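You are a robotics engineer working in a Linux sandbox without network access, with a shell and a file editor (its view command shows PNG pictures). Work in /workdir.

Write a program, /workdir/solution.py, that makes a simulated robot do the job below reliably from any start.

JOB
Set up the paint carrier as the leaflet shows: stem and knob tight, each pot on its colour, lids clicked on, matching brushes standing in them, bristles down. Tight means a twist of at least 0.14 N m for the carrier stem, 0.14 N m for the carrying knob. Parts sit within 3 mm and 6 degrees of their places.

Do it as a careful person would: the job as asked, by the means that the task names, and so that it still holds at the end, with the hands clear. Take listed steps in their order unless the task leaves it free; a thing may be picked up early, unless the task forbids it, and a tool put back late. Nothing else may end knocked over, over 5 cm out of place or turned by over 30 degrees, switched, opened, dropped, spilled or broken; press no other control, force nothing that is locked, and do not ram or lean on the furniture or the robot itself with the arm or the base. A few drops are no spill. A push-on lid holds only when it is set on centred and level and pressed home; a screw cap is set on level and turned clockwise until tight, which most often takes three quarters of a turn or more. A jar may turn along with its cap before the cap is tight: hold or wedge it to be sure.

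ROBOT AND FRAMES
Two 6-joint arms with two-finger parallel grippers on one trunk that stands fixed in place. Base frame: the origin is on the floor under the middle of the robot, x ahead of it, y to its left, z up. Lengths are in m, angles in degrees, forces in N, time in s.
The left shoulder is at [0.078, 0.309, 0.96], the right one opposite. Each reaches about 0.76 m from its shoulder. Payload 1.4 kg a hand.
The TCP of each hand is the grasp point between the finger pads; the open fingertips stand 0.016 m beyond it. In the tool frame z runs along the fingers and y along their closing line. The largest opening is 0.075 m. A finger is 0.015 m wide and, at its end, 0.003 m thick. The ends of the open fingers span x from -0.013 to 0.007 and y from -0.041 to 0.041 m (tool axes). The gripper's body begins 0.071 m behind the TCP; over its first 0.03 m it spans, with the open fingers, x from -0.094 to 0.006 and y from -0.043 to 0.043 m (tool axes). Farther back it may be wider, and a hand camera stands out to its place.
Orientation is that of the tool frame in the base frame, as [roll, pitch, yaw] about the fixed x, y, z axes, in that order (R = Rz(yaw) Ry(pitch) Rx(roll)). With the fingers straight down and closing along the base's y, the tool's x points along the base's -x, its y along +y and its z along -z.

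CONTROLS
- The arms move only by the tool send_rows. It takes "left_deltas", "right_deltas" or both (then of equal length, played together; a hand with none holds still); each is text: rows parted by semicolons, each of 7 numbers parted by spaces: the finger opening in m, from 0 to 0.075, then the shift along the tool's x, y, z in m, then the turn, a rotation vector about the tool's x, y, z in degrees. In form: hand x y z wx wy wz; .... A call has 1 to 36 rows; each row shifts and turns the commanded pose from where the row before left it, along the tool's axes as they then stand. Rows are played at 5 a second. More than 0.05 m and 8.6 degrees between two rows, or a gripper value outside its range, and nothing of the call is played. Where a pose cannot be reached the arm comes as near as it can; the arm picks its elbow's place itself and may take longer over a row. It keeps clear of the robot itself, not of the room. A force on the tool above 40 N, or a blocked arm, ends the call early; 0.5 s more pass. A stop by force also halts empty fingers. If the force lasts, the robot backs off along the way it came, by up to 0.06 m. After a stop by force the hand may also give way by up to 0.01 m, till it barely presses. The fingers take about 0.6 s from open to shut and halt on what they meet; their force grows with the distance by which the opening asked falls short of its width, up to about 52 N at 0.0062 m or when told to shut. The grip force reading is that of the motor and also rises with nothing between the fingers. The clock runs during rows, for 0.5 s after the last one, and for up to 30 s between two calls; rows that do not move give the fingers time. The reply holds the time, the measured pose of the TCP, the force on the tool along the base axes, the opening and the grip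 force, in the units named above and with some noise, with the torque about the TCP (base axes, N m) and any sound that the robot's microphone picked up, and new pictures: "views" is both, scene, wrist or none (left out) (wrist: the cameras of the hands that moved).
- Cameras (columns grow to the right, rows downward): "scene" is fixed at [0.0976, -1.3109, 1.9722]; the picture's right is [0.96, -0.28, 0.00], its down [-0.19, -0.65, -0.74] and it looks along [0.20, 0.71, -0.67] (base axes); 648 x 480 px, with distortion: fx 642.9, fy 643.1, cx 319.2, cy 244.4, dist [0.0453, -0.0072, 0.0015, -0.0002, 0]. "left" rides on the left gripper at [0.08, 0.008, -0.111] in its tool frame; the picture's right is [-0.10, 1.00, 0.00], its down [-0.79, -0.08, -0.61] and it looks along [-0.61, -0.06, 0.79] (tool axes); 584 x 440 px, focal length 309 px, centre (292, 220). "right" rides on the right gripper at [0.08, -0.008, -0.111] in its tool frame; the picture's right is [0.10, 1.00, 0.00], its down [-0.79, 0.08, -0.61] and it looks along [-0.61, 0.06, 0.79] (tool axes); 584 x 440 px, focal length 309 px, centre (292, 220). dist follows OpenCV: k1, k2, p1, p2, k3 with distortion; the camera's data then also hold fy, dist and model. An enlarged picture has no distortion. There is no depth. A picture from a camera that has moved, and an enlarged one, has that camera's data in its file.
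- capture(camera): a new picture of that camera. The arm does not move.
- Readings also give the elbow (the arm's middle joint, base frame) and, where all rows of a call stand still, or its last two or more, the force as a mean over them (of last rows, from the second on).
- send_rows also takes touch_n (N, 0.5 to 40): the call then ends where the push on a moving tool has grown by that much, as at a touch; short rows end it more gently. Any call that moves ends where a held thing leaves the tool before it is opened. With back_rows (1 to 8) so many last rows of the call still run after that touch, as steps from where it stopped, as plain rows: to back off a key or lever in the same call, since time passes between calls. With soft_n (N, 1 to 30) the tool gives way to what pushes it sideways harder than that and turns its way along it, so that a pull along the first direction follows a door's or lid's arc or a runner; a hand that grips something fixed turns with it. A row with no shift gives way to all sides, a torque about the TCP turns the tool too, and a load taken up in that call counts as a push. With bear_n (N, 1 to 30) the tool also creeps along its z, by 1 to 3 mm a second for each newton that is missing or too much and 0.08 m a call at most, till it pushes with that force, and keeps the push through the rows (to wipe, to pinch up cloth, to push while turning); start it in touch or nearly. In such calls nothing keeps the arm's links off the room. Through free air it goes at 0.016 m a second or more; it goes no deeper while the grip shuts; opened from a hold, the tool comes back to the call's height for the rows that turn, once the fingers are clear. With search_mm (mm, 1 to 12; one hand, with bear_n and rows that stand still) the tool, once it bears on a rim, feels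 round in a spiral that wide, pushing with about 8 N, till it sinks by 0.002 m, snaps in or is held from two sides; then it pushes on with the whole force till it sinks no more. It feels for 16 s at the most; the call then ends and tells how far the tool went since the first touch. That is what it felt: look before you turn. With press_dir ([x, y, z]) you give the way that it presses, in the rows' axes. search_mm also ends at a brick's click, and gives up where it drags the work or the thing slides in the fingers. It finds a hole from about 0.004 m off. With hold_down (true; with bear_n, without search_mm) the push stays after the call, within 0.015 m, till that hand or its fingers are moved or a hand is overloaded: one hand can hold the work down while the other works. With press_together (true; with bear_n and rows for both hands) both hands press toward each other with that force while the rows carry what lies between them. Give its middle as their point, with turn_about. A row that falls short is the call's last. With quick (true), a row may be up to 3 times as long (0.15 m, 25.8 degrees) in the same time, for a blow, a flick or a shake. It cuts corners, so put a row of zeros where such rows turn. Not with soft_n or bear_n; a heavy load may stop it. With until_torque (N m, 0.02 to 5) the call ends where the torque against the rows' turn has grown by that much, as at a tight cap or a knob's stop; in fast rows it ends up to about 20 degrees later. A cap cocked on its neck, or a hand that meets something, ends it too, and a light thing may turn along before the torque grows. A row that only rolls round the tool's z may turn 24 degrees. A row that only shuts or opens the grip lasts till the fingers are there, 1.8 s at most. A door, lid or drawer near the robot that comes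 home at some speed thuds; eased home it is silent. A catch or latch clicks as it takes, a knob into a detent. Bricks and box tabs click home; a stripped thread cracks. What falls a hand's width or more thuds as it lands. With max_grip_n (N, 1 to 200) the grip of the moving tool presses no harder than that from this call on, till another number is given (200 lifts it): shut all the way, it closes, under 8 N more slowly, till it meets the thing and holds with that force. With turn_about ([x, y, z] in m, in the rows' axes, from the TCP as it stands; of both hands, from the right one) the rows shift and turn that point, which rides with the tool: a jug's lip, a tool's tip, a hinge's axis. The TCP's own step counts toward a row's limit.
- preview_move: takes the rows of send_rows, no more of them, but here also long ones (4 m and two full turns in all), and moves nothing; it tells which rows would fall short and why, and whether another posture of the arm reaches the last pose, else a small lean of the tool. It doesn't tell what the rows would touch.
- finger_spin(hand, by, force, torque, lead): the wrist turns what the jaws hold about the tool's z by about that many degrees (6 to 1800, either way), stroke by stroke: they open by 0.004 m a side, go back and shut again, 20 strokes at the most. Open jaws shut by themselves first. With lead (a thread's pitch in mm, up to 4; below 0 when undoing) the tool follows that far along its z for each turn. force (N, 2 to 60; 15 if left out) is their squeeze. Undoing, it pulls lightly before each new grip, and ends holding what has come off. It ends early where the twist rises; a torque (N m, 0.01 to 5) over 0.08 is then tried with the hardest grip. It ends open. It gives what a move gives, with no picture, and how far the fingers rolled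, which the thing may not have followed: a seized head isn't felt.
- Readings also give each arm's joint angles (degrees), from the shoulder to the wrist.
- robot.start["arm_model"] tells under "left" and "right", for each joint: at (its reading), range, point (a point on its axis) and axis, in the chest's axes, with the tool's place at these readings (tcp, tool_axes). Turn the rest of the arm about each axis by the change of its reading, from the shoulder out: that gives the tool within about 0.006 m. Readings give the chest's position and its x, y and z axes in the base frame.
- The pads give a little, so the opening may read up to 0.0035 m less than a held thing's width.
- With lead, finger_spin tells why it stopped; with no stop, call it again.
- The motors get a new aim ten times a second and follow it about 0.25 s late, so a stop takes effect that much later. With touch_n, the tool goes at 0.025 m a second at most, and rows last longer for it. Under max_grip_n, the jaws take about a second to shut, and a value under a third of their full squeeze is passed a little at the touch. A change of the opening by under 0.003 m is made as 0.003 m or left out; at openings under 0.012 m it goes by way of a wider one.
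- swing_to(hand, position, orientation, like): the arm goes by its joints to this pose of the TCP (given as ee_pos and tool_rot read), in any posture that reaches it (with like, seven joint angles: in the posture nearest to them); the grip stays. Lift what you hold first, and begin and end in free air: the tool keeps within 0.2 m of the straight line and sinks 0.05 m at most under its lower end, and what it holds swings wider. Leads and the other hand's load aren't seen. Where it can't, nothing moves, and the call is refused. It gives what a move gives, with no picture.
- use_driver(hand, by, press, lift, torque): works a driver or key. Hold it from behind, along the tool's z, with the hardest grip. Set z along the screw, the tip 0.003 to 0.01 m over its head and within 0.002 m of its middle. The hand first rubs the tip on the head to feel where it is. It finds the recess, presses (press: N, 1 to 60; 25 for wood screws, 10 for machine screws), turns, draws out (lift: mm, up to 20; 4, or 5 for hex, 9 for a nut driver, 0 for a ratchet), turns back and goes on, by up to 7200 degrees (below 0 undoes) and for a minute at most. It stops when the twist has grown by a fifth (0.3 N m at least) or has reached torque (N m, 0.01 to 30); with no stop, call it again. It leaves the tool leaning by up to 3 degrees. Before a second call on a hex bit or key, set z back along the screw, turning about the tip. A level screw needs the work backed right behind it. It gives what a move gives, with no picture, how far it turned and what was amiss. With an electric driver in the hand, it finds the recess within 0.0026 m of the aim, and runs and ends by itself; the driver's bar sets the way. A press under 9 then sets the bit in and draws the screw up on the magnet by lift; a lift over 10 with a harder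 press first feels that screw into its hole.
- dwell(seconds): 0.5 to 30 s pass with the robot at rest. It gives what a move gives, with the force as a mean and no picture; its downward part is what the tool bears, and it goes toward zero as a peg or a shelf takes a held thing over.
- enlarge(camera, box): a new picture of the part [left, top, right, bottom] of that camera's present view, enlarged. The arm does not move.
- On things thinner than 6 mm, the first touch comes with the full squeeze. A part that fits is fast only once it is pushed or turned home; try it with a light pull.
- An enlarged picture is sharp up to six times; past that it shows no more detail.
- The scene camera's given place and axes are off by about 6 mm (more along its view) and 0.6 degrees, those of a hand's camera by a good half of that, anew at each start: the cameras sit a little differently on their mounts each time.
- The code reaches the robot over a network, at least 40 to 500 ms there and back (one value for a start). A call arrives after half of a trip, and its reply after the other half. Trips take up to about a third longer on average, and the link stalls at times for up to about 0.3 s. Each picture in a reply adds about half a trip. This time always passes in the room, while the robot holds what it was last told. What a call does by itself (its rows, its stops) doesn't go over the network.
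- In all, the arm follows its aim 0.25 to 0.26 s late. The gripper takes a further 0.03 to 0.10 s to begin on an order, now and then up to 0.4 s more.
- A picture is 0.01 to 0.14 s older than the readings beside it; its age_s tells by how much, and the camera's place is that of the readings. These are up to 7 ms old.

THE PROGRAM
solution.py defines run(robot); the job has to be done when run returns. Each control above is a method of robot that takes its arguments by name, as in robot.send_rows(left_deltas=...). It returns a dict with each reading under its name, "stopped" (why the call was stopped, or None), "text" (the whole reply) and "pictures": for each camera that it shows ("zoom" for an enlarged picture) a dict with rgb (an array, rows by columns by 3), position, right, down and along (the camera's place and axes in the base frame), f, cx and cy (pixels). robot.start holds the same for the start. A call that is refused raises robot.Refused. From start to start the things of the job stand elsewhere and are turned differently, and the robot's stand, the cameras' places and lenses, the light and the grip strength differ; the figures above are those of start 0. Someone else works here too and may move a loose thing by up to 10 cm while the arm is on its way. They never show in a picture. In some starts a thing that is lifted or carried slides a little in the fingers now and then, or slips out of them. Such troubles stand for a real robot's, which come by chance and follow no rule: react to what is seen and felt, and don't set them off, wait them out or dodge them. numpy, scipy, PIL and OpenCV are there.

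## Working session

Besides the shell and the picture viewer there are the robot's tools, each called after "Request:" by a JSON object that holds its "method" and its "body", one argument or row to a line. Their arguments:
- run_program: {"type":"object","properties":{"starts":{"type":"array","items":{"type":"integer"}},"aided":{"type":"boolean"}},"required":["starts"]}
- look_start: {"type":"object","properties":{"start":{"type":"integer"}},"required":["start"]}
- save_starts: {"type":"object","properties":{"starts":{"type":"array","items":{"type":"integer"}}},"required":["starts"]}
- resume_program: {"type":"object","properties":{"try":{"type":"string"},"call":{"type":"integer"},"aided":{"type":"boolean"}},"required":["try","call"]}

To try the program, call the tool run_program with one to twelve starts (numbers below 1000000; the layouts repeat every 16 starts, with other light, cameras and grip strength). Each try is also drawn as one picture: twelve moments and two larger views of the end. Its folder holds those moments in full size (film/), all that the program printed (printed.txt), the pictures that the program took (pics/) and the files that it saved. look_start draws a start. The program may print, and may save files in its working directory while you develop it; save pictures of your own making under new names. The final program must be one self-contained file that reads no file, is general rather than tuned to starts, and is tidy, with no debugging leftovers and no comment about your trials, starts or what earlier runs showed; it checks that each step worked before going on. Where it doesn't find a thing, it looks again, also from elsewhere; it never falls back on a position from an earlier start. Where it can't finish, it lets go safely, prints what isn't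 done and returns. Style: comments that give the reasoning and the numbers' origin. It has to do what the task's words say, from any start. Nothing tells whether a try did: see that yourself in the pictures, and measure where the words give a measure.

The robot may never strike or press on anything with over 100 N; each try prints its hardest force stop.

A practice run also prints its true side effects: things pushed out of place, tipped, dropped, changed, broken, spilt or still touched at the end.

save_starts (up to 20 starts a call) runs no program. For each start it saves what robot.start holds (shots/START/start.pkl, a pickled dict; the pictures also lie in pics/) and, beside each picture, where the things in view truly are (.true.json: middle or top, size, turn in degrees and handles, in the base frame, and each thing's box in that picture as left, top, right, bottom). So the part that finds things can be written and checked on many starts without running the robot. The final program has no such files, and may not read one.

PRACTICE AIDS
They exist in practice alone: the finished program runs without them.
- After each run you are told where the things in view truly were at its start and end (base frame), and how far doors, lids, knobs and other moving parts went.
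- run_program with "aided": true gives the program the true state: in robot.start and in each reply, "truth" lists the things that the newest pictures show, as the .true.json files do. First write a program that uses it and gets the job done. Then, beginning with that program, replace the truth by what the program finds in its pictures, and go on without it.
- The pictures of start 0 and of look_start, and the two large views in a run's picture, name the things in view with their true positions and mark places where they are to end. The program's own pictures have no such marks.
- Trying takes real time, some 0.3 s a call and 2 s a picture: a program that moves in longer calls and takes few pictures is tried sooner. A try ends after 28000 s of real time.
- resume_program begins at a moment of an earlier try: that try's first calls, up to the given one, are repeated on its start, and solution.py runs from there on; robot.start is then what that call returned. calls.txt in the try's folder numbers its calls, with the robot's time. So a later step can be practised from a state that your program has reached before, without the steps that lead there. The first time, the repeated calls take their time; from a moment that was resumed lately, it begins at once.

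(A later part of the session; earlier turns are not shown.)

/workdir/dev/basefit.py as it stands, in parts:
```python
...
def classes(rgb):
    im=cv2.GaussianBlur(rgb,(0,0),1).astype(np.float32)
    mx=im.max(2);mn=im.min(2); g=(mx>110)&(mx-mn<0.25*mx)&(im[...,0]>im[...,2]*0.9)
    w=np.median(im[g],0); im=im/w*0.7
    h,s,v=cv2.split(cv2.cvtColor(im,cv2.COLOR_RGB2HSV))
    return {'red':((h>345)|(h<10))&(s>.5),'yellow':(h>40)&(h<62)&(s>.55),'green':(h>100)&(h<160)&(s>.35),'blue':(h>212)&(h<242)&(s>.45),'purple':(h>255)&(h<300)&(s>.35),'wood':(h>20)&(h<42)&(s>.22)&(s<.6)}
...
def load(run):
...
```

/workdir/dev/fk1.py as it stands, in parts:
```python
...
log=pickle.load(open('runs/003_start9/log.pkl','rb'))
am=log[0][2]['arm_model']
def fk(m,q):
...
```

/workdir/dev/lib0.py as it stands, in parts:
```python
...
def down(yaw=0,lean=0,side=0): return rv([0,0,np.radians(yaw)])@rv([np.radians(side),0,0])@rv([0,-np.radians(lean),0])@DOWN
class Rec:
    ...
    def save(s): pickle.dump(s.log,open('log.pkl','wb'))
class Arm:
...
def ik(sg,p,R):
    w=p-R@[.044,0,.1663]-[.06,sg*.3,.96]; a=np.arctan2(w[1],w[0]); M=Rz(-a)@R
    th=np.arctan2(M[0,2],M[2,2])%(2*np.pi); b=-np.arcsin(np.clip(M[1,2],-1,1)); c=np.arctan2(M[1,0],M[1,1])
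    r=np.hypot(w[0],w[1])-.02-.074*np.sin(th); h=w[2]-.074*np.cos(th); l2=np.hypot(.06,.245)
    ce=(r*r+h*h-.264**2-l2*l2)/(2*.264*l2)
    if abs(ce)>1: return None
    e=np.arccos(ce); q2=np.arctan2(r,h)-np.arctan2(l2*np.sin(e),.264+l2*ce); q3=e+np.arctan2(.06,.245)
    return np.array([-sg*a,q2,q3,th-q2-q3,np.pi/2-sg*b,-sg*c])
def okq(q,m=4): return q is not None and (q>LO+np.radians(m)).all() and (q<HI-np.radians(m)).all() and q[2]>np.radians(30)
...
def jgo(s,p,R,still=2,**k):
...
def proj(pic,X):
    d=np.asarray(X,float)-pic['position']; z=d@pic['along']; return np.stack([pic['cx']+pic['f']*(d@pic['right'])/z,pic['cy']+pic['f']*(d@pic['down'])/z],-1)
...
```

View /workdir/dev/m.png

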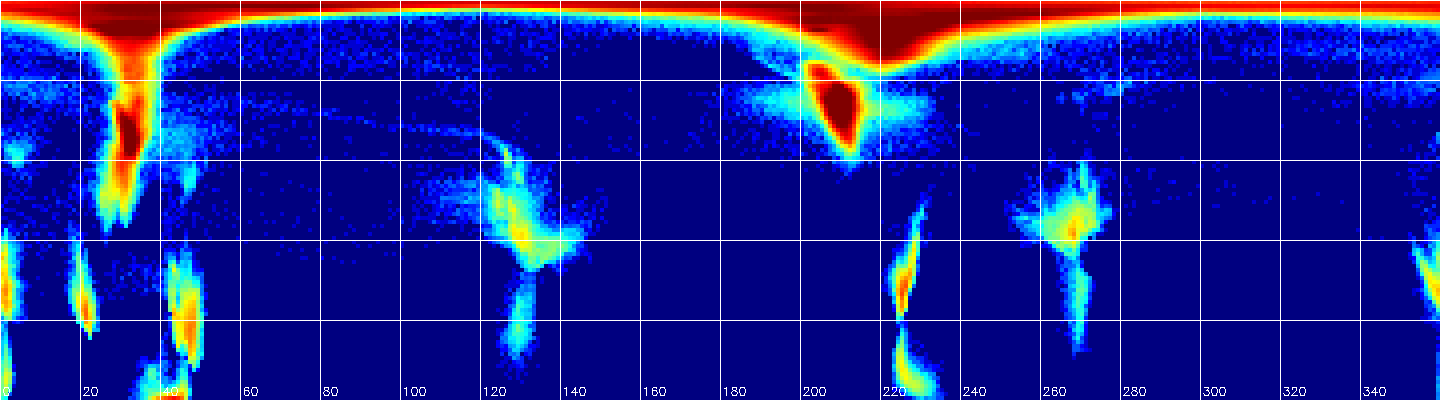

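```bash
mkdir -p /workdir/dev/src; cd /workdir/dev/src; cat > 10_geometry.py <<'EOF'
import itertools

import cv2
import numpy as np
from scipy.linalg import block_diag
from scipy.spatial.transform import Rotation

MM = 0.001
DEG = np.pi / 180
UP = np.array([0.0, 0.0, 1.0])


# ======================================================================================
# Poses.  A pose is a 4 x 4 matrix, a twist is (rotation vector, shift).  Most helpers
# also take stacks of them.
# ======================================================================================

def shift(vector):
    vector = np.asarray(vector, float)
    pose = np.tile(np.eye(4), vector.shape[:-1] + (1, 1))
    pose[..., :3, 3] = vector
    return pose


def turn(axis, angle):
    """Rotation about the axis 'x', 'y' or 'z'."""
    angle = np.asarray(angle, float)
    i, j = {"x": (1, 2), "y": (2, 0), "z": (0, 1)}[axis]
    pose = np.tile(np.eye(4), angle.shape + (1, 1))
    pose[..., i, i] = pose[..., j, j] = np.cos(angle)
    pose[..., j, i] = np.sin(angle)
    pose[..., i, j] = -np.sin(angle)
    return pose


inverse = np.linalg.inv


def place_of(pose):
    return pose[..., :3, 3]


def length(vector):
    return np.sqrt(np.sum(np.square(vector), axis=-1))


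def unit(vector):
    return vector / np.maximum(length(vector), 1e-12)[..., None]


def wrap(angle):
    return (angle + np.pi) % (2 * np.pi) - np.pi


def heading(vector):
    return np.arctan2(vector[..., 1], vector[..., 0])


def apply(pose, points):
    """Points (n x 3) of the pose's own frame, in the outer frame."""
    return points @ np.swapaxes(pose[..., :3, :3], -1, -2) + pose[..., None, :3, 3]


def raised(pose, height):
    return shift(np.multiply.outer(height, UP)) @ pose


def nudge(pose, twist):
    """The pose turned about its own origin and shifted, both in the outer axes."""
    twist = np.asarray(twist, float)
    out = shift(place_of(pose) + twist[..., 3:])
    out[..., :3, :3] = Rotation.from_rotvec(twist[..., :3]).as_matrix() @ pose[..., :3, :3]
    return out


def difference(goal, pose):
    """The twist that nudges pose onto goal."""
    spin = Rotation.from_matrix(goal[..., :3, :3] @ np.swapaxes(pose[..., :3, :3], -1, -2))
    return np.concatenate([spin.as_rotvec(), place_of(goal) - place_of(pose)], axis=-1)


def lever(offset):
    """Matrix that carries a twist over to a point at this offset on the same body."""
    out = np.eye(6)
    out[3:, :3] = np.cross(offset, np.eye(3))
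    return out


def tilt_of(pose):
    return np.arccos(np.clip(pose[2, 2], -1, 1))


def aligned(pose, axis):
    """The pose turned the shortest way till its z lies along axis."""
    cross = np.cross(pose[:3, 2], axis)
    angle = np.arctan2(length(cross), pose[:3, 2] @ axis)
    return nudge(pose, np.r_[unit(cross) * angle, 0, 0, 0])


def tool_pose(position, yaw, lean):
    """Tool with a level closing line that faces yaw (camera behind) and leans forward."""
    return shift(position) @ turn("z", yaw) @ turn("y", np.pi - np.asarray(lean))


def circle(radius, height, count):
    angle = np.arange(count) * 2 * np.pi / count
    return np.c_[radius * np.cos(angle), radius * np.sin(angle), np.full(count, height)]


def corners(low, high):
    return np.array(list(itertools.product(*zip(low, high))), float)


# ======================================================================================
# The robot's build.  Link lengths and ranges are those of robot.start["arm_model"], put
# in closed form; the hand's outline is measured in enlarged pictures of it.
# ======================================================================================

SIDES = {"left": 1, "right": -1}
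SHOULDER_OUT, UPPER_ARM, WRIST_LINK = 0.020, 0.264, 0.074
FOREARM = np.array([-0.060, 0.0, 0.245])
WRIST_TO_TCP = np.array([0.044, 0.0, 0.1663])
# The elbow is straight at 14 degrees; nearer to that than 22 its angle is ill-conditioned.
JOINT_LOW = np.array([-148, -88, 22, -88, 2, -118]) * DEG
JOINT_HIGH = np.array([173, 118, 175, 88, 178, 118]) * DEG

# A finger from tip to root: tool z, tool x of its front edge, thickness.
FINGER = np.array([[16, -6, 3], [0, -19, 6], [-20, -35, 11], [-42, -56, 19], [-52, -75, 24],
                   [-58, -96, 24], [-70, -96, 24]]) * MM
FINGER_BACK = 0.007
WIDE_OPEN = 0.075


def shoulder(sign):
    return np.array([0.06, 0.3 * sign, 0.96])


def link_frames(sign, joints):
    """Frames after each of the six joints, and that of the tool."""
    q = np.moveaxis(joints, -1, 0)
    steps = [shift(shoulder(sign)) @ turn("z", -sign * q[0]),
             shift([SHOULDER_OUT, 0, 0]) @ turn("y", q[1]),
             shift([0, 0, UPPER_ARM]) @ turn("y", q[2]),
             shift(FOREARM) @ turn("y", q[3]),
             shift([0, 0, WRIST_LINK]) @ turn("x", -sign * (q[4] - np.pi / 2)),
             turn("z", -sign * q[5]),
             shift(WRIST_TO_TCP)]
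    return list(itertools.accumulate(steps, np.matmul))


def forward(sign, joints):
    return link_frames(sign, joints)[-1]


def joints_for(sign, pose):
    """Joint angles (elbow up) for a tool pose.  Out of reach, the elbow leaves its range."""
    wrist = place_of(pose) - pose[..., :3, :3] @ WRIST_TO_TCP - shoulder(sign)
    swing = heading(wrist)
    axes = turn("z", -swing) @ pose
    pitch = np.arctan2(axes[..., 0, 2], axes[..., 2, 2]) % (2 * np.pi)
    sideways = np.arcsin(np.clip(axes[..., 1, 2], -1, 1))
    roll = np.arctan2(axes[..., 1, 0], axes[..., 1, 1])
    out = length(wrist[..., :2]) - SHOULDER_OUT - WRIST_LINK * np.sin(pitch)
    high = wrist[..., 2] - WRIST_LINK * np.cos(pitch)
    fore = length(FOREARM)
    cosine = (out ** 2 + high ** 2 - UPPER_ARM ** 2 - fore ** 2) / (2 * UPPER_ARM * fore)
    bend = np.arccos(np.clip(cosine, -1, 1))
    upper = np.arctan2(out, high) - np.arctan2(fore * np.sin(bend), UPPER_ARM + fore * np.cos(bend))
    elbow = bend + np.arctan2(-FOREARM[0], FOREARM[2])
    return np.stack([-sign * swing, upper, elbow, pitch - upper - elbow,
                     np.pi / 2 + sign * sideways, -sign * roll], axis=-1)


def joint_room(joints):
    """The least angle that any joint has left to its end."""
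    return np.minimum(joints - JOINT_LOW, JOINT_HIGH - joints).min(axis=-1)


def joint_axes(sign, joints):
    """A point on each joint's axis, the axis, and the tool's pose."""
    frames = link_frames(sign, joints)
    columns = zip(frames, (2, 1, 1, 1, 0, 2), (-sign, 1, 1, 1, -sign, -sign))
    axes = np.array([frame[:3, column] * way for frame, column, way in columns])
    return place_of(np.array(frames[:6])), axes, frames[6]


def weight_torques(sign, joints):
    """Rough torques of the arm's own weight; only their pattern matters, for the sag."""
    at, axes, tool = joint_axes(sign, joints)
    torques = np.zeros(6)
    for centre, kilograms, carriers in (((at[1] + at[2]) / 2, 1.5, 2), ((at[2] + at[3]) / 2, 1.0, 3),
                                        (at[4], 0.5, 4), (at[4] + 0.06 * tool[:3, 2], 1.1, 5)):
        moments = np.cross(centre - at[:carriers], -9.81 * kilograms * UP)
        torques[:carriers] += np.sum(axes[:carriers] * moments, axis=1)
    return torques


def finger_section(z):
    """Front edge and thickness of a finger at this tool z."""
    return [np.interp(-z, -FINGER[:, 0], FINGER[:, column]) for column in (1, 2)]


def hand_balls(sign, opening):
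    """The hand as balls (x, y, z, radius) in the tool frame: fingers, body, camera."""
    balls = []
    for z in np.array([14.5, 8, 1, -7, -16, -26, -37, -49, -62]) * MM:
        front, thick = finger_section(z)
        count = 2 + int((FINGER_BACK - front - thick) / max(0.8 * thick, 0.008))
        for x in np.linspace(FINGER_BACK - 0.4 * thick, front + 0.5 * thick, count):
            balls += [(x, way * (opening + thick) / 2, z, thick / 2) for way in (1, -1)]
    balls += [(x, y, -0.079, 0.011) for x in np.linspace(-0.086, -0.002, 5)
              for y in np.linspace(-0.035, 0.035, 5)]
    balls += [(-0.044, 0, z, 0.032) for z in (-0.11, -0.135, -0.16, -0.185)]
    balls += [(x, 0.008 * sign, -0.122, 0.009) for x in (0.0, 0.02, 0.04, 0.06)]
    balls += [(-0.080, 0, -0.098, 0.018), (0.087, 0.009 * sign, -0.120, 0.018)]
    return np.array(balls)


def link_balls(sign, joints):
    """Centres and radii of balls round the upper arm, forearm and wrist motors."""
    frames = link_frames(sign, joints)
    centres = [apply(frames[1], np.linspace([0, 0, 0.04], [0, 0, UPPER_ARM], 5)),
               apply(frames[2], np.linspace([FOREARM[0], 0, 0], FOREARM, 6)),
               apply(frames[3], np.array([[-0.045, 0, 0.04], [-0.045, 0, WRIST_LINK],
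                                          [-0.075, 0, WRIST_LINK]]))]
    return np.concatenate(centres, axis=-2), np.full(14, 0.04)


def hand_blocks(opening):
    """Convex pieces of the hand (corner points, tool frame) that its own camera sees."""
    blocks = [corners([-0.094, -0.045, -0.087], [0.007, 0.045, -0.066])]
    for way, pair in itertools.product((1, -1), zip(FINGER, FINGER[1:])):
        blocks.append(np.vstack([corners([front, way * opening / 2, z],
                                         [FINGER_BACK, way * (opening / 2 + thick), z])
                                 for z, front, thick in pair]))
    return blocks
EOF
cd /workdir; cat > solution.py <<'EOF'
import sys; sys.path.insert(0,'/workdir/dev')
from lib0 import *
def run(robot):
    rob=Rec(robot)
    try: main(rob)
    finally: rob.save()
def main(rob):
    L=Arm(rob,'left'); R=Arm(rob,'right')
    L.jgo([0.35,0.3,1.0],down(0,10))
    R.jgo([0.35,-0.3,1.0],down(0,10))
    def zoom(A,X,r):
        pic=rob.log[-1][2]['pictures'][A.side]; u=proj(pic,X); h=r*309/np.linalg.norm(pic['position']-X)
        rob.enlarge(camera=A.side,box=[max(0,int(u[0]-h*1.33)),max(0,int(u[1]-h)),int(u[0]+h*1.33),int(u[1]+h)])
    for A,sg in ((R,-1),(L,1)):
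        for p,yaw,lean in (([.36,.3,1.02],0,-10),([.36,.2,1.0],-40,10),([.40,.22,1.02],-30,50),([.40,.32,1.02],0,40),([.42,.12,0.98],-20,50)):
            p=np.array(p)*[1,sg,1]; Rt=down(sg*yaw,lean)
            if okq(ik(sg,p,Rt),1): A.jgo(p,Rt,views='wrist')
            else: print('no',p,yaw,lean)
        A.jgo([0.35,sg*0.3,1.0],down(0,10))
    for A,sg,T in ((R,-1,[([.36,-.532,.759],-40),([.361,-.36,.752],-10),([.518,-.411,.756],-15),([.522,-.363,.756],-75)]),(L,1,[([.44,.14,.80],-10),([.44,.226,.771],-10),([.44,.054,.771],-30),([.335,.14,.752],-30)])):
        for X,yaw in T:
            for lean,dy,dist in ((-15,0,.2),(15,-30,.2),(15,30,.2),(48,0,.24)):
                Rt=down(yaw+dy,lean); d=Rt@[-.36,0,.93]; p=np.array(X)-d*dist-Rt@[.08,0,-.111]
                if okq(ik(sg,p,Rt),1):
                    A.jgo(p,Rt,views='wrist'); zoom(A,np.array(X),0.06 if X[2] in(.756,.8) else .045)
        A.jgo([0.35,sg*0.3,0.95],down(0,10))
EOF
```

```text
(no output)
```

Request:
{"method": "run_program", "body": {
  "starts": [15],
  "aided": true
}}

```text
start 15: the program ran to its end; ended at 156 s after 64 calls; force stops 0; side effects: none; picture: runs/005_start15/film.png
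truly, at the start (base frame, m): carrier base middle [0.426, -0.151, 0.761], turned -88.0 degrees; red pot middle [0.545, 0.226, 0.771], turned -90.0 degrees; red stubby brush middle [0.518, -0.411, 0.756], turned -95.0 degrees; yellow pot middle [0.44, 0.054, 0.771], turned -90.0 degrees; yellow stubby brush middle [0.51, -0.507, 0.756], turned -95.0 degrees; green pot middle [0.712, 0.177, 0.767], turned 43.0 degrees; green stubby brush middle [0.522, -0.363, 0.756], turned -95.0 degrees; blue pot middle [0.44, 0.226, 0.771], turned -90.0 degrees; blue stubby brush middle [0.514, -0.459, 0.756], turned -95.0 degrees; purple pot middle [0.55, 0.102, 0.771], turned 67.0 degrees; purple stubby brush middle [0.506, -0.555, 0.756], turned -95.0 degrees; funnel lid middle [0.335, 0.226, 0.752], turned 90.0 degrees; funnel lid middle [0.335, 0.14, 0.752], turned 90.0 degrees; funnel lid middle [0.335, 0.054, 0.752], turned 90.0 degrees; funnel lid middle [0.361, -0.36, 0.752], turned 85.0 degrees; funnel lid middle [0.354, -0.446, 0.752], turned 85.0 degrees
truly, at the end (base frame, m): carrier base middle [0.426, -0.151, 0.761], turned -88.0 degrees; red pot middle [0.545, 0.226, 0.771], turned -90.0 degrees; red stubby brush middle [0.518, -0.411, 0.756], turned -95.0 degrees; yellow pot middle [0.44, 0.054, 0.771], turned -90.0 degrees; yellow stubby brush middle [0.51, -0.507, 0.756], turned -95.0 degrees; green pot middle [0.712, 0.177, 0.767], turned 43.0 degrees; green stubby brush middle [0.522, -0.363, 0.756], turned -95.0 degrees; blue pot middle [0.44, 0.226, 0.771], turned -90.0 degrees; blue stubby brush middle [0.514, -0.459, 0.756], turned -95.0 degrees; purple pot middle [0.55, 0.102, 0.771], turned 67.0 degrees; purple stubby brush middle [0.506, -0.555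, 0.756], turned -95.0 degrees; funnel lid middle [0.335, 0.226, 0.752], turned 90.0 degrees; funnel lid middle [0.335, 0.14, 0.752], turned 90.0 degrees; funnel lid middle [0.335, 0.054, 0.752], turned 90.0 degrees; funnel lid middle [0.361, -0.36, 0.752], turned 85.0 degrees; funnel lid middle [0.354, -0.446, 0.752], turned 85.0 degrees
no [ 0.36 -0.3   1.02] 0 -10
no [0.36 0.3  1.02] 0 -10
!! right hand out of reach, approached as far as the arm can row 11 (row 11: the arm would meet the robot's body; short by 0.005 m and 2.0 degrees)
```

```bash
cd /workdir; cat > dev/prof.py <<'EOF'
import sys; sys.path.insert(0,'/workdir/dev')
from lib0 import *
import cv2
log=pickle.load(open('runs/005_start15/log.pkl','rb'))
Z=[r['pictures']['zoom'] for n,k,r in log if n=='enlarge']
for n,k,r in log:
    if any('reach' in a for a in r): print(r['right_ee_pos'],r['right_tool_rot'],r['pictures']['right']['position'])
print(len(Z),[round(-z['along'][2],2) for z in Z])
sel=[i for i,z in enumerate(Z) if -z['along'][2]<.3]
ims=[cv2.resize(Z[i]['rgb'][::-1,::-1,::-1],(584,440)) for i in sel[:6]]
cv2.imwrite('dev/m.png',np.vstack([np.hstack(ims[:3]),np.hstack(ims[3:6])]))
EOF
python3 dev/prof.py
```

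```text
[0.3014, -0.4848, 0.8269] [-176.9, 42.8, 146.3] [ 0.1878 -0.412   0.8536]
25 [np.float64(0.92), np.float64(0.61), np.float64(0.61), np.float64(0.16), np.float64(0.92), np.float64(0.6), np.float64(0.6), np.float64(0.6), np.float64(0.6), np.float64(0.08), np.float64(0.61), np.float64(0.6), np.float64(0.08), np.float64(0.61), np.float64(0.61), np.float64(0.09), np.float64(0.6), np.float64(0.61), np.float64(0.08), np.float64(0.6), np.float64(0.6), np.float64(0.08), np.float64(0.92), np.float64(0.61), np.float64(0.61)]
```

View /workdir/dev/m.png

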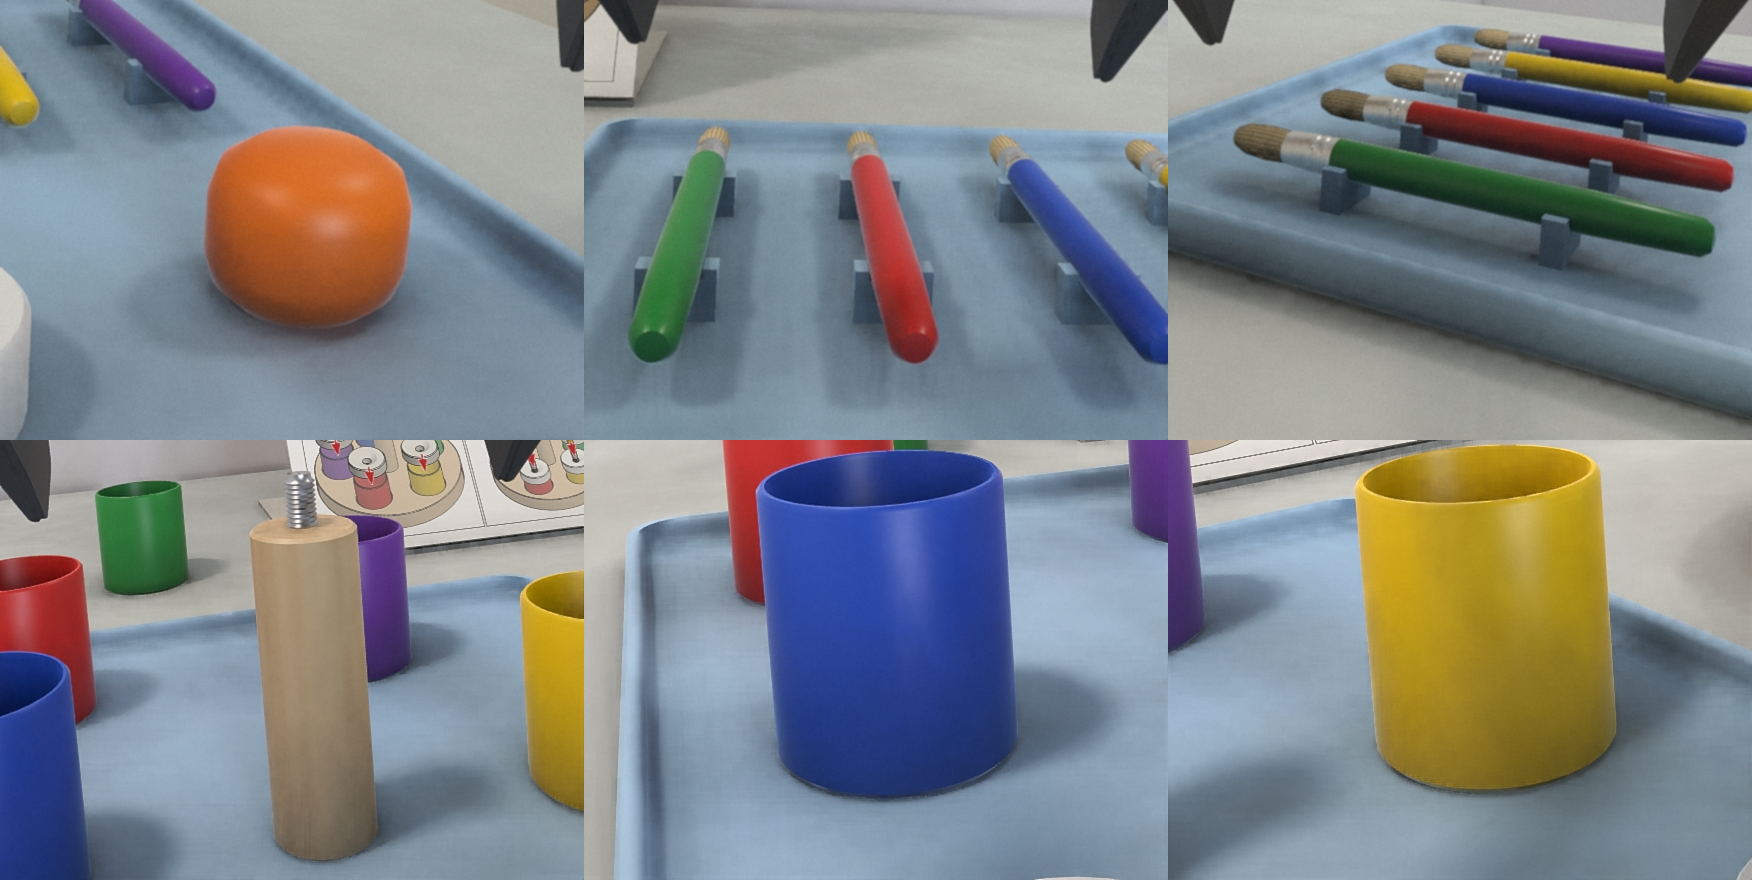

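```bash
cd /workdir/dev/src; cat > 20_vision.py <<'EOF'


# ======================================================================================
# The kit.  Every part is a solid of revolution; its frame sits at the middle of its
# foot (a brush: at the tip of the bristles) with z along the axis.  Sizes are in mm and
# come from outlines fitted to enlarged pictures of the parts.
# ======================================================================================

# Colour classes.  The paints are in the order of the wells, anticlockwise from above.
RED, YELLOW, GREEN, BLUE, PURPLE, ORANGE, WOOD, WHITE, TRAY, OTHER = range(10)
PAINTS = (RED, YELLOW, GREEN, BLUE, PURPLE)
PAINT_NAMES = dict(zip(PAINTS, ("red", "yellow", "green", "blue", "purple")))

# Convex bodies as rings (radius, height).
PROFILES = {
    "base": [(103, 0), (104, 1), (104, 28.5), (102.5, 30)],
    "stem": [(13, 0), (14, 1), (14, 85), (13, 86)],
    "knob": [(13, 0), (17.5, 4), (20, 11), (20, 19), (17.5, 26), (11, 30)],
    "pot": [(23, 0), (24, 1), (24, 53), (23, 54)],
    "lid": [(27.5, 0), (27.5, 14.5), (26, 16)],
    "brush": [(5.5, 34), (5.5, 100), (4.6, 133), (3, 136)],
    "bristles": [(1.5, 0), (4, 4), (5, 10), (5, 18)],
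}
PROFILES = {kind: np.array(rings, float) * MM for kind, rings in PROFILES.items()}
BASE_TOP, WELL_FLOOR, WELL_CIRCLE = 0.030, 0.015, 0.068
WELL_MOUTH = (0.0246, 0.0290)
WELL_SPOT = (0.0168, 0.0150)
POT_MOUTH = (0.0222, 0.054)
LID_HOLE = (0.0063, 0.010)
STUD = (0.004, 0.012)
LID_SEAT = 0.044
TRAY_FLOOR, TRAY_RIM = 0.004, 0.010


def well_centre(paint):
    angle = paint * 2 * np.pi / len(PAINTS)
    return WELL_CIRCLE * np.array([np.cos(angle), np.sin(angle), 0.0])


class Part:
    """One part of the kit and what is believed about it."""

    def __init__(self, kind, colour):
        self.kind, self.colour = kind, colour
        self.radius, self.height = PROFILES[kind].max(axis=0)
        self.well = colour if colour in PAINTS else None
        self.state = "lost"     # lost, loose, held or fitted
        self.pose = None        # loose: in the world; held: in the tool; fitted: in the base
        self.misses = 0

    def __str__(self):
        return f"{PAINT_NAMES[self.colour]} {self.kind}" if self.colour in PAINTS else self.kind

    def seat(self, well=None):
        """Where the leaflet has this part, in the base's frame."""
        if self.kind in ("stem", "knob"):
            return shift(UP * (BASE_TOP + (self.kind == "knob") * PROFILES["stem"][-1, 1]))
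        height = WELL_FLOOR + {"pot": 0.0, "lid": LID_SEAT, "brush": 0.002}[self.kind]
        return shift(well_centre(self.well if well is None else well) + height * UP)

    def solids(self, pose):
        out = [Cylinder(pose, self.radius, self.height)]
        if self.kind in ("base", "stem"):
            out.append(Cylinder(pose @ shift(UP * self.height), *STUD))
        return out


class Cylinder:
    def __init__(self, pose, radius, height):
        self.into = inverse(pose @ shift(UP * height / 2))
        self.radius, self.half = radius, height / 2

    def distance(self, points):
        p = apply(self.into, points)
        side, end = np.hypot(p[..., 0], p[..., 1]) - self.radius, np.abs(p[..., 2]) - self.half
        return np.hypot(np.maximum(side, 0), np.maximum(end, 0)) + np.minimum(np.maximum(side, end), 0)

    def hides(self, eye, points):
        """Which sight lines from the eye to the points pass through it (or within 1.5 mm)."""
        start = apply(self.into, eye[None])[0]
        way = apply(self.into, points) - start + 1e-9
        square = way[:, 0] ** 2 + way[:, 1] ** 2
        nearest = -(way[:, :2] @ start[:2]) / square
        chord = nearest ** 2 - (start[:2] @ start[:2] - (self.radius + 0.0015) ** 2) / square
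        half_chord = np.sqrt(np.maximum(chord, 0))
        ends = (np.array([[-self.half], [self.half]]) - start[2]) / way[:, 2]
        enter = np.maximum(np.maximum(nearest - half_chord, ends.min(axis=0)), 0)
        leave = np.minimum(np.minimum(nearest + half_chord, ends.max(axis=0)), 0.98)
        return enter < leave


class Box:
    def __init__(self, pose, size):
        self.into, self.half = inverse(pose), np.asarray(size) / 2

    def distance(self, points):
        out = np.abs(apply(self.into, points)) - self.half
        return length(np.maximum(out, 0)) + np.minimum(out.max(axis=-1), 0)

    def hides(self, eye, points):
        start = apply(self.into, eye[None])[0]
        way = apply(self.into, points) - start + 1e-9
        ends = np.array([(-self.half - start) / way, (self.half - start) / way])
        return np.maximum(ends.min(axis=0).max(axis=1), 0) < np.minimum(ends.max(axis=0).min(axis=1), 1)


# ======================================================================================
# Vision.  A part is measured by laying its predicted outline on the edges in a picture.
# ======================================================================================

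def white_level(rgb):
    """The table's colour in a whole hand-camera picture.

    The gripper's body fills the lower edge and is neutral grey, which takes out the
    camera's cast well enough to tell the bright neutral pixels from the pale blue trays."""
    body = np.median(rgb[385:430, 150:400].reshape(-1, 3), axis=0) + 1.0
    small = cv2.resize(rgb, None, fx=0.25, fy=0.25, interpolation=cv2.INTER_AREA).reshape(-1, 3)
    ratio = small / body
    neutral = (ratio.max(axis=1) > 1.6) & (np.ptp(ratio, axis=1) < 0.14 * ratio.max(axis=1))
    return np.median(small[neutral], axis=0) if neutral.mean() > 0.03 else 2.8 * body * [1.02, 1, 0.95]


def classify(rgb):
    """Colour class of each pixel of a balanced picture (the table at 0.7).  The limits lie
    in the gaps between the kit's clusters of hue and saturation."""
    hue, saturation, value = cv2.split(cv2.cvtColor(rgb, cv2.COLOR_RGB2HSV))
    label = np.full(hue.shape, OTHER, np.uint8)
    label[(saturation < 0.15) & (value > 0.33)] = WHITE
    for colour, low, high, least, darkest in (
            (TRAY, 185, 226, 0.15, 0.25), (WOOD, 18, 50, 0.17, 0.2), (RED, -20, 10, 0.35, 0.08),
            (ORANGE, 10, 23, 0.45, 0.2), (ORANGE, 10, 30, 0.63, 0.2), (YELLOW, 41, 65, 0.42, 0.2),
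            (YELLOW, 33, 65, 0.65, 0.08), (GREEN, 95, 165, 0.3, 0.06), (BLUE, 216, 244, 0.46, 0.08),
            (PURPLE, 250, 300, 0.3, 0.08)):
        label[((hue - low) % 360 < high - low) & (saturation > least) & (value > darkest)] = colour
    return label


class Picture:
    """A hand camera's picture, balanced and classified, with the hand masked out."""

    def __init__(self, shot, white, tool_in_camera, opening):
        self.f = shot["f"]
        self.centre = np.array([shot["cx"], shot["cy"]]) - 0.5
        self.rgb = cv2.GaussianBlur((shot["rgb"] * (0.7 / white)).astype(np.float32), (0, 0), 0.8)
        self.label = classify(self.rgb)
        self.free = np.ones(self.label.shape, np.uint8)
        for block in hand_blocks(opening):
            outline = cv2.convexHull(self.project(apply(tool_in_camera, block)).astype(np.int32))
            cv2.fillConvexPoly(self.free, outline, 0)
        # The mask is widened by about 1.5 mm at the fingertips.
        rim = 2 * int(round(self.f / 100)) + 1
        self.free = cv2.erode(self.free, np.ones((rim, rim), np.uint8), borderValue=0)

    def project(self, points):
        """Pixels of points given in the camera's frame."""
        return self.centre + self.f * points[..., :2] / np.maximum(points[..., 2:], 0.005)

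    def rays(self, pixels):
        slopes = (np.asarray(pixels, float) - self.centre) / self.f
        return np.concatenate([slopes, np.ones(slopes.shape[:-1] + (1,))], axis=-1)

    @staticmethod
    def at(image, pixels):
        columns = np.clip(np.rint(pixels[..., 0]), 0, image.shape[1] - 1).astype(int)
        return image[np.clip(np.rint(pixels[..., 1]), 0, image.shape[0] - 1).astype(int), columns]


class Outline:
    """The contours of a rigid group of parts, as points that a picture can be asked about.

    members: (part, its pose in the group's frame).  in_the_way: solids in the camera's frame."""

    def __init__(self, members, in_the_way):
        self.members, self.in_the_way = members, in_the_way

    @staticmethod
    def silhouette(rings, pose, colour, spacing):
        """Points on the silhouette of a convex body, spacing (an angle) apart."""
        cloud = apply(pose, np.vstack([circle(radius, height, 72) for radius, height in rings]))
        facing = aligned(np.eye(4), unit(cloud.mean(axis=0)))[:3, :3]
        seen = cloud @ facing
        flat = seen[:, :2] / np.maximum(seen[:, 2:], 0.005)
        hull = cv2.convexHull((1000 * flat).astype(np.float32), returnPoints=False)[:, 0]
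        loop = cloud[np.r_[hull, hull[0]]]
        along = np.r_[0, np.cumsum(length(np.diff(unit(loop), axis=0)))]
        stations = np.linspace(0, along[-1], int(np.clip(along[-1] / spacing, 16, 200)), endpoint=False)
        points, ahead = (np.column_stack([np.interp(s, along, column) for column in loop.T])
                         for s in (stations, stations + 1e-4))
        outward = np.cross(ahead - points, points)
        outward *= np.sign(outward @ -cloud.mean(axis=0))[:, None]
        return points, unit(outward), np.full(len(points), colour)

    @staticmethod
    def rim(size, pose, colour, colour_inside, spacing, mouth=None):
        """Points on a circular edge that faces the camera, as far as they show through mouth."""
        eye = place_of(inverse(pose))
        count = int(np.clip(2 * np.pi * size[0] / length(eye) / spacing, 10, 90))
        points = circle(*size, count)
        shown = np.full(count, eye[2] - size[1] > 0.15 * length(eye))
        if mouth is not None:
            passing = points + (eye - points) * (mouth[1] - size[1]) / (eye[2] - size[1])
            shown &= length(passing[:, :2]) < mouth[0] - 0.002
        outward = circle(1.0 if colour_inside else -1.0, 0.0, count)[shown] @ pose[:3, :3].T
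        return apply(pose, points[shown]), outward, np.full(shown.sum(), colour)

    def curves(self, part, pose, spacing):
        yield self.silhouette(PROFILES[part.kind], pose, part.colour, spacing)
        if part.kind == "base":
            filled = {other.well for other, _ in self.members}
            for paint in set(PAINTS) - filled:
                well = pose @ shift(well_centre(paint))
                yield self.rim(WELL_MOUTH, well, WOOD, False, spacing)
                yield self.rim(WELL_SPOT, well, paint, True, spacing, WELL_MOUTH)
        elif part.kind == "pot":
            yield self.rim(POT_MOUTH, pose, part.colour, True, spacing)
        elif part.kind == "lid":
            yield self.rim(LID_HOLE, pose, WHITE, False, spacing, (0.018, part.height))
        elif part.kind == "brush":
            yield self.silhouette(PROFILES["bristles"], pose, WOOD, spacing)

    def points(self, picture, pose):
        """Visible contour points (camera frame), their normals in the picture, the colour on
        their inner side, and the share of the contour that is visible."""
        placed = [(part, pose @ local) for part, local in self.members]
        solids = [(part, solid) for part, at in placed for solid in part.solids(at)]
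        found, total = [], 0
        for part, at in placed:
            points, outward, colour = map(np.concatenate, zip(*self.curves(part, at, 4.0 / picture.f)))
            total += len(points)
            keep = np.flatnonzero((points[:, 2] > 0.02) & (picture.at(picture.free, picture.project(points)) > 0))
            for solid in self.in_the_way + [solid for owner, solid in solids if owner is not part]:
                keep = keep[~solid.hides(np.zeros(3), points[keep])]
            found.append((points[keep], outward[keep], colour[keep]))
        points, outward, colour = map(np.concatenate, zip(*found))
        return points, outward, colour, len(points) / total
EOF
```

```text
(no output)
```

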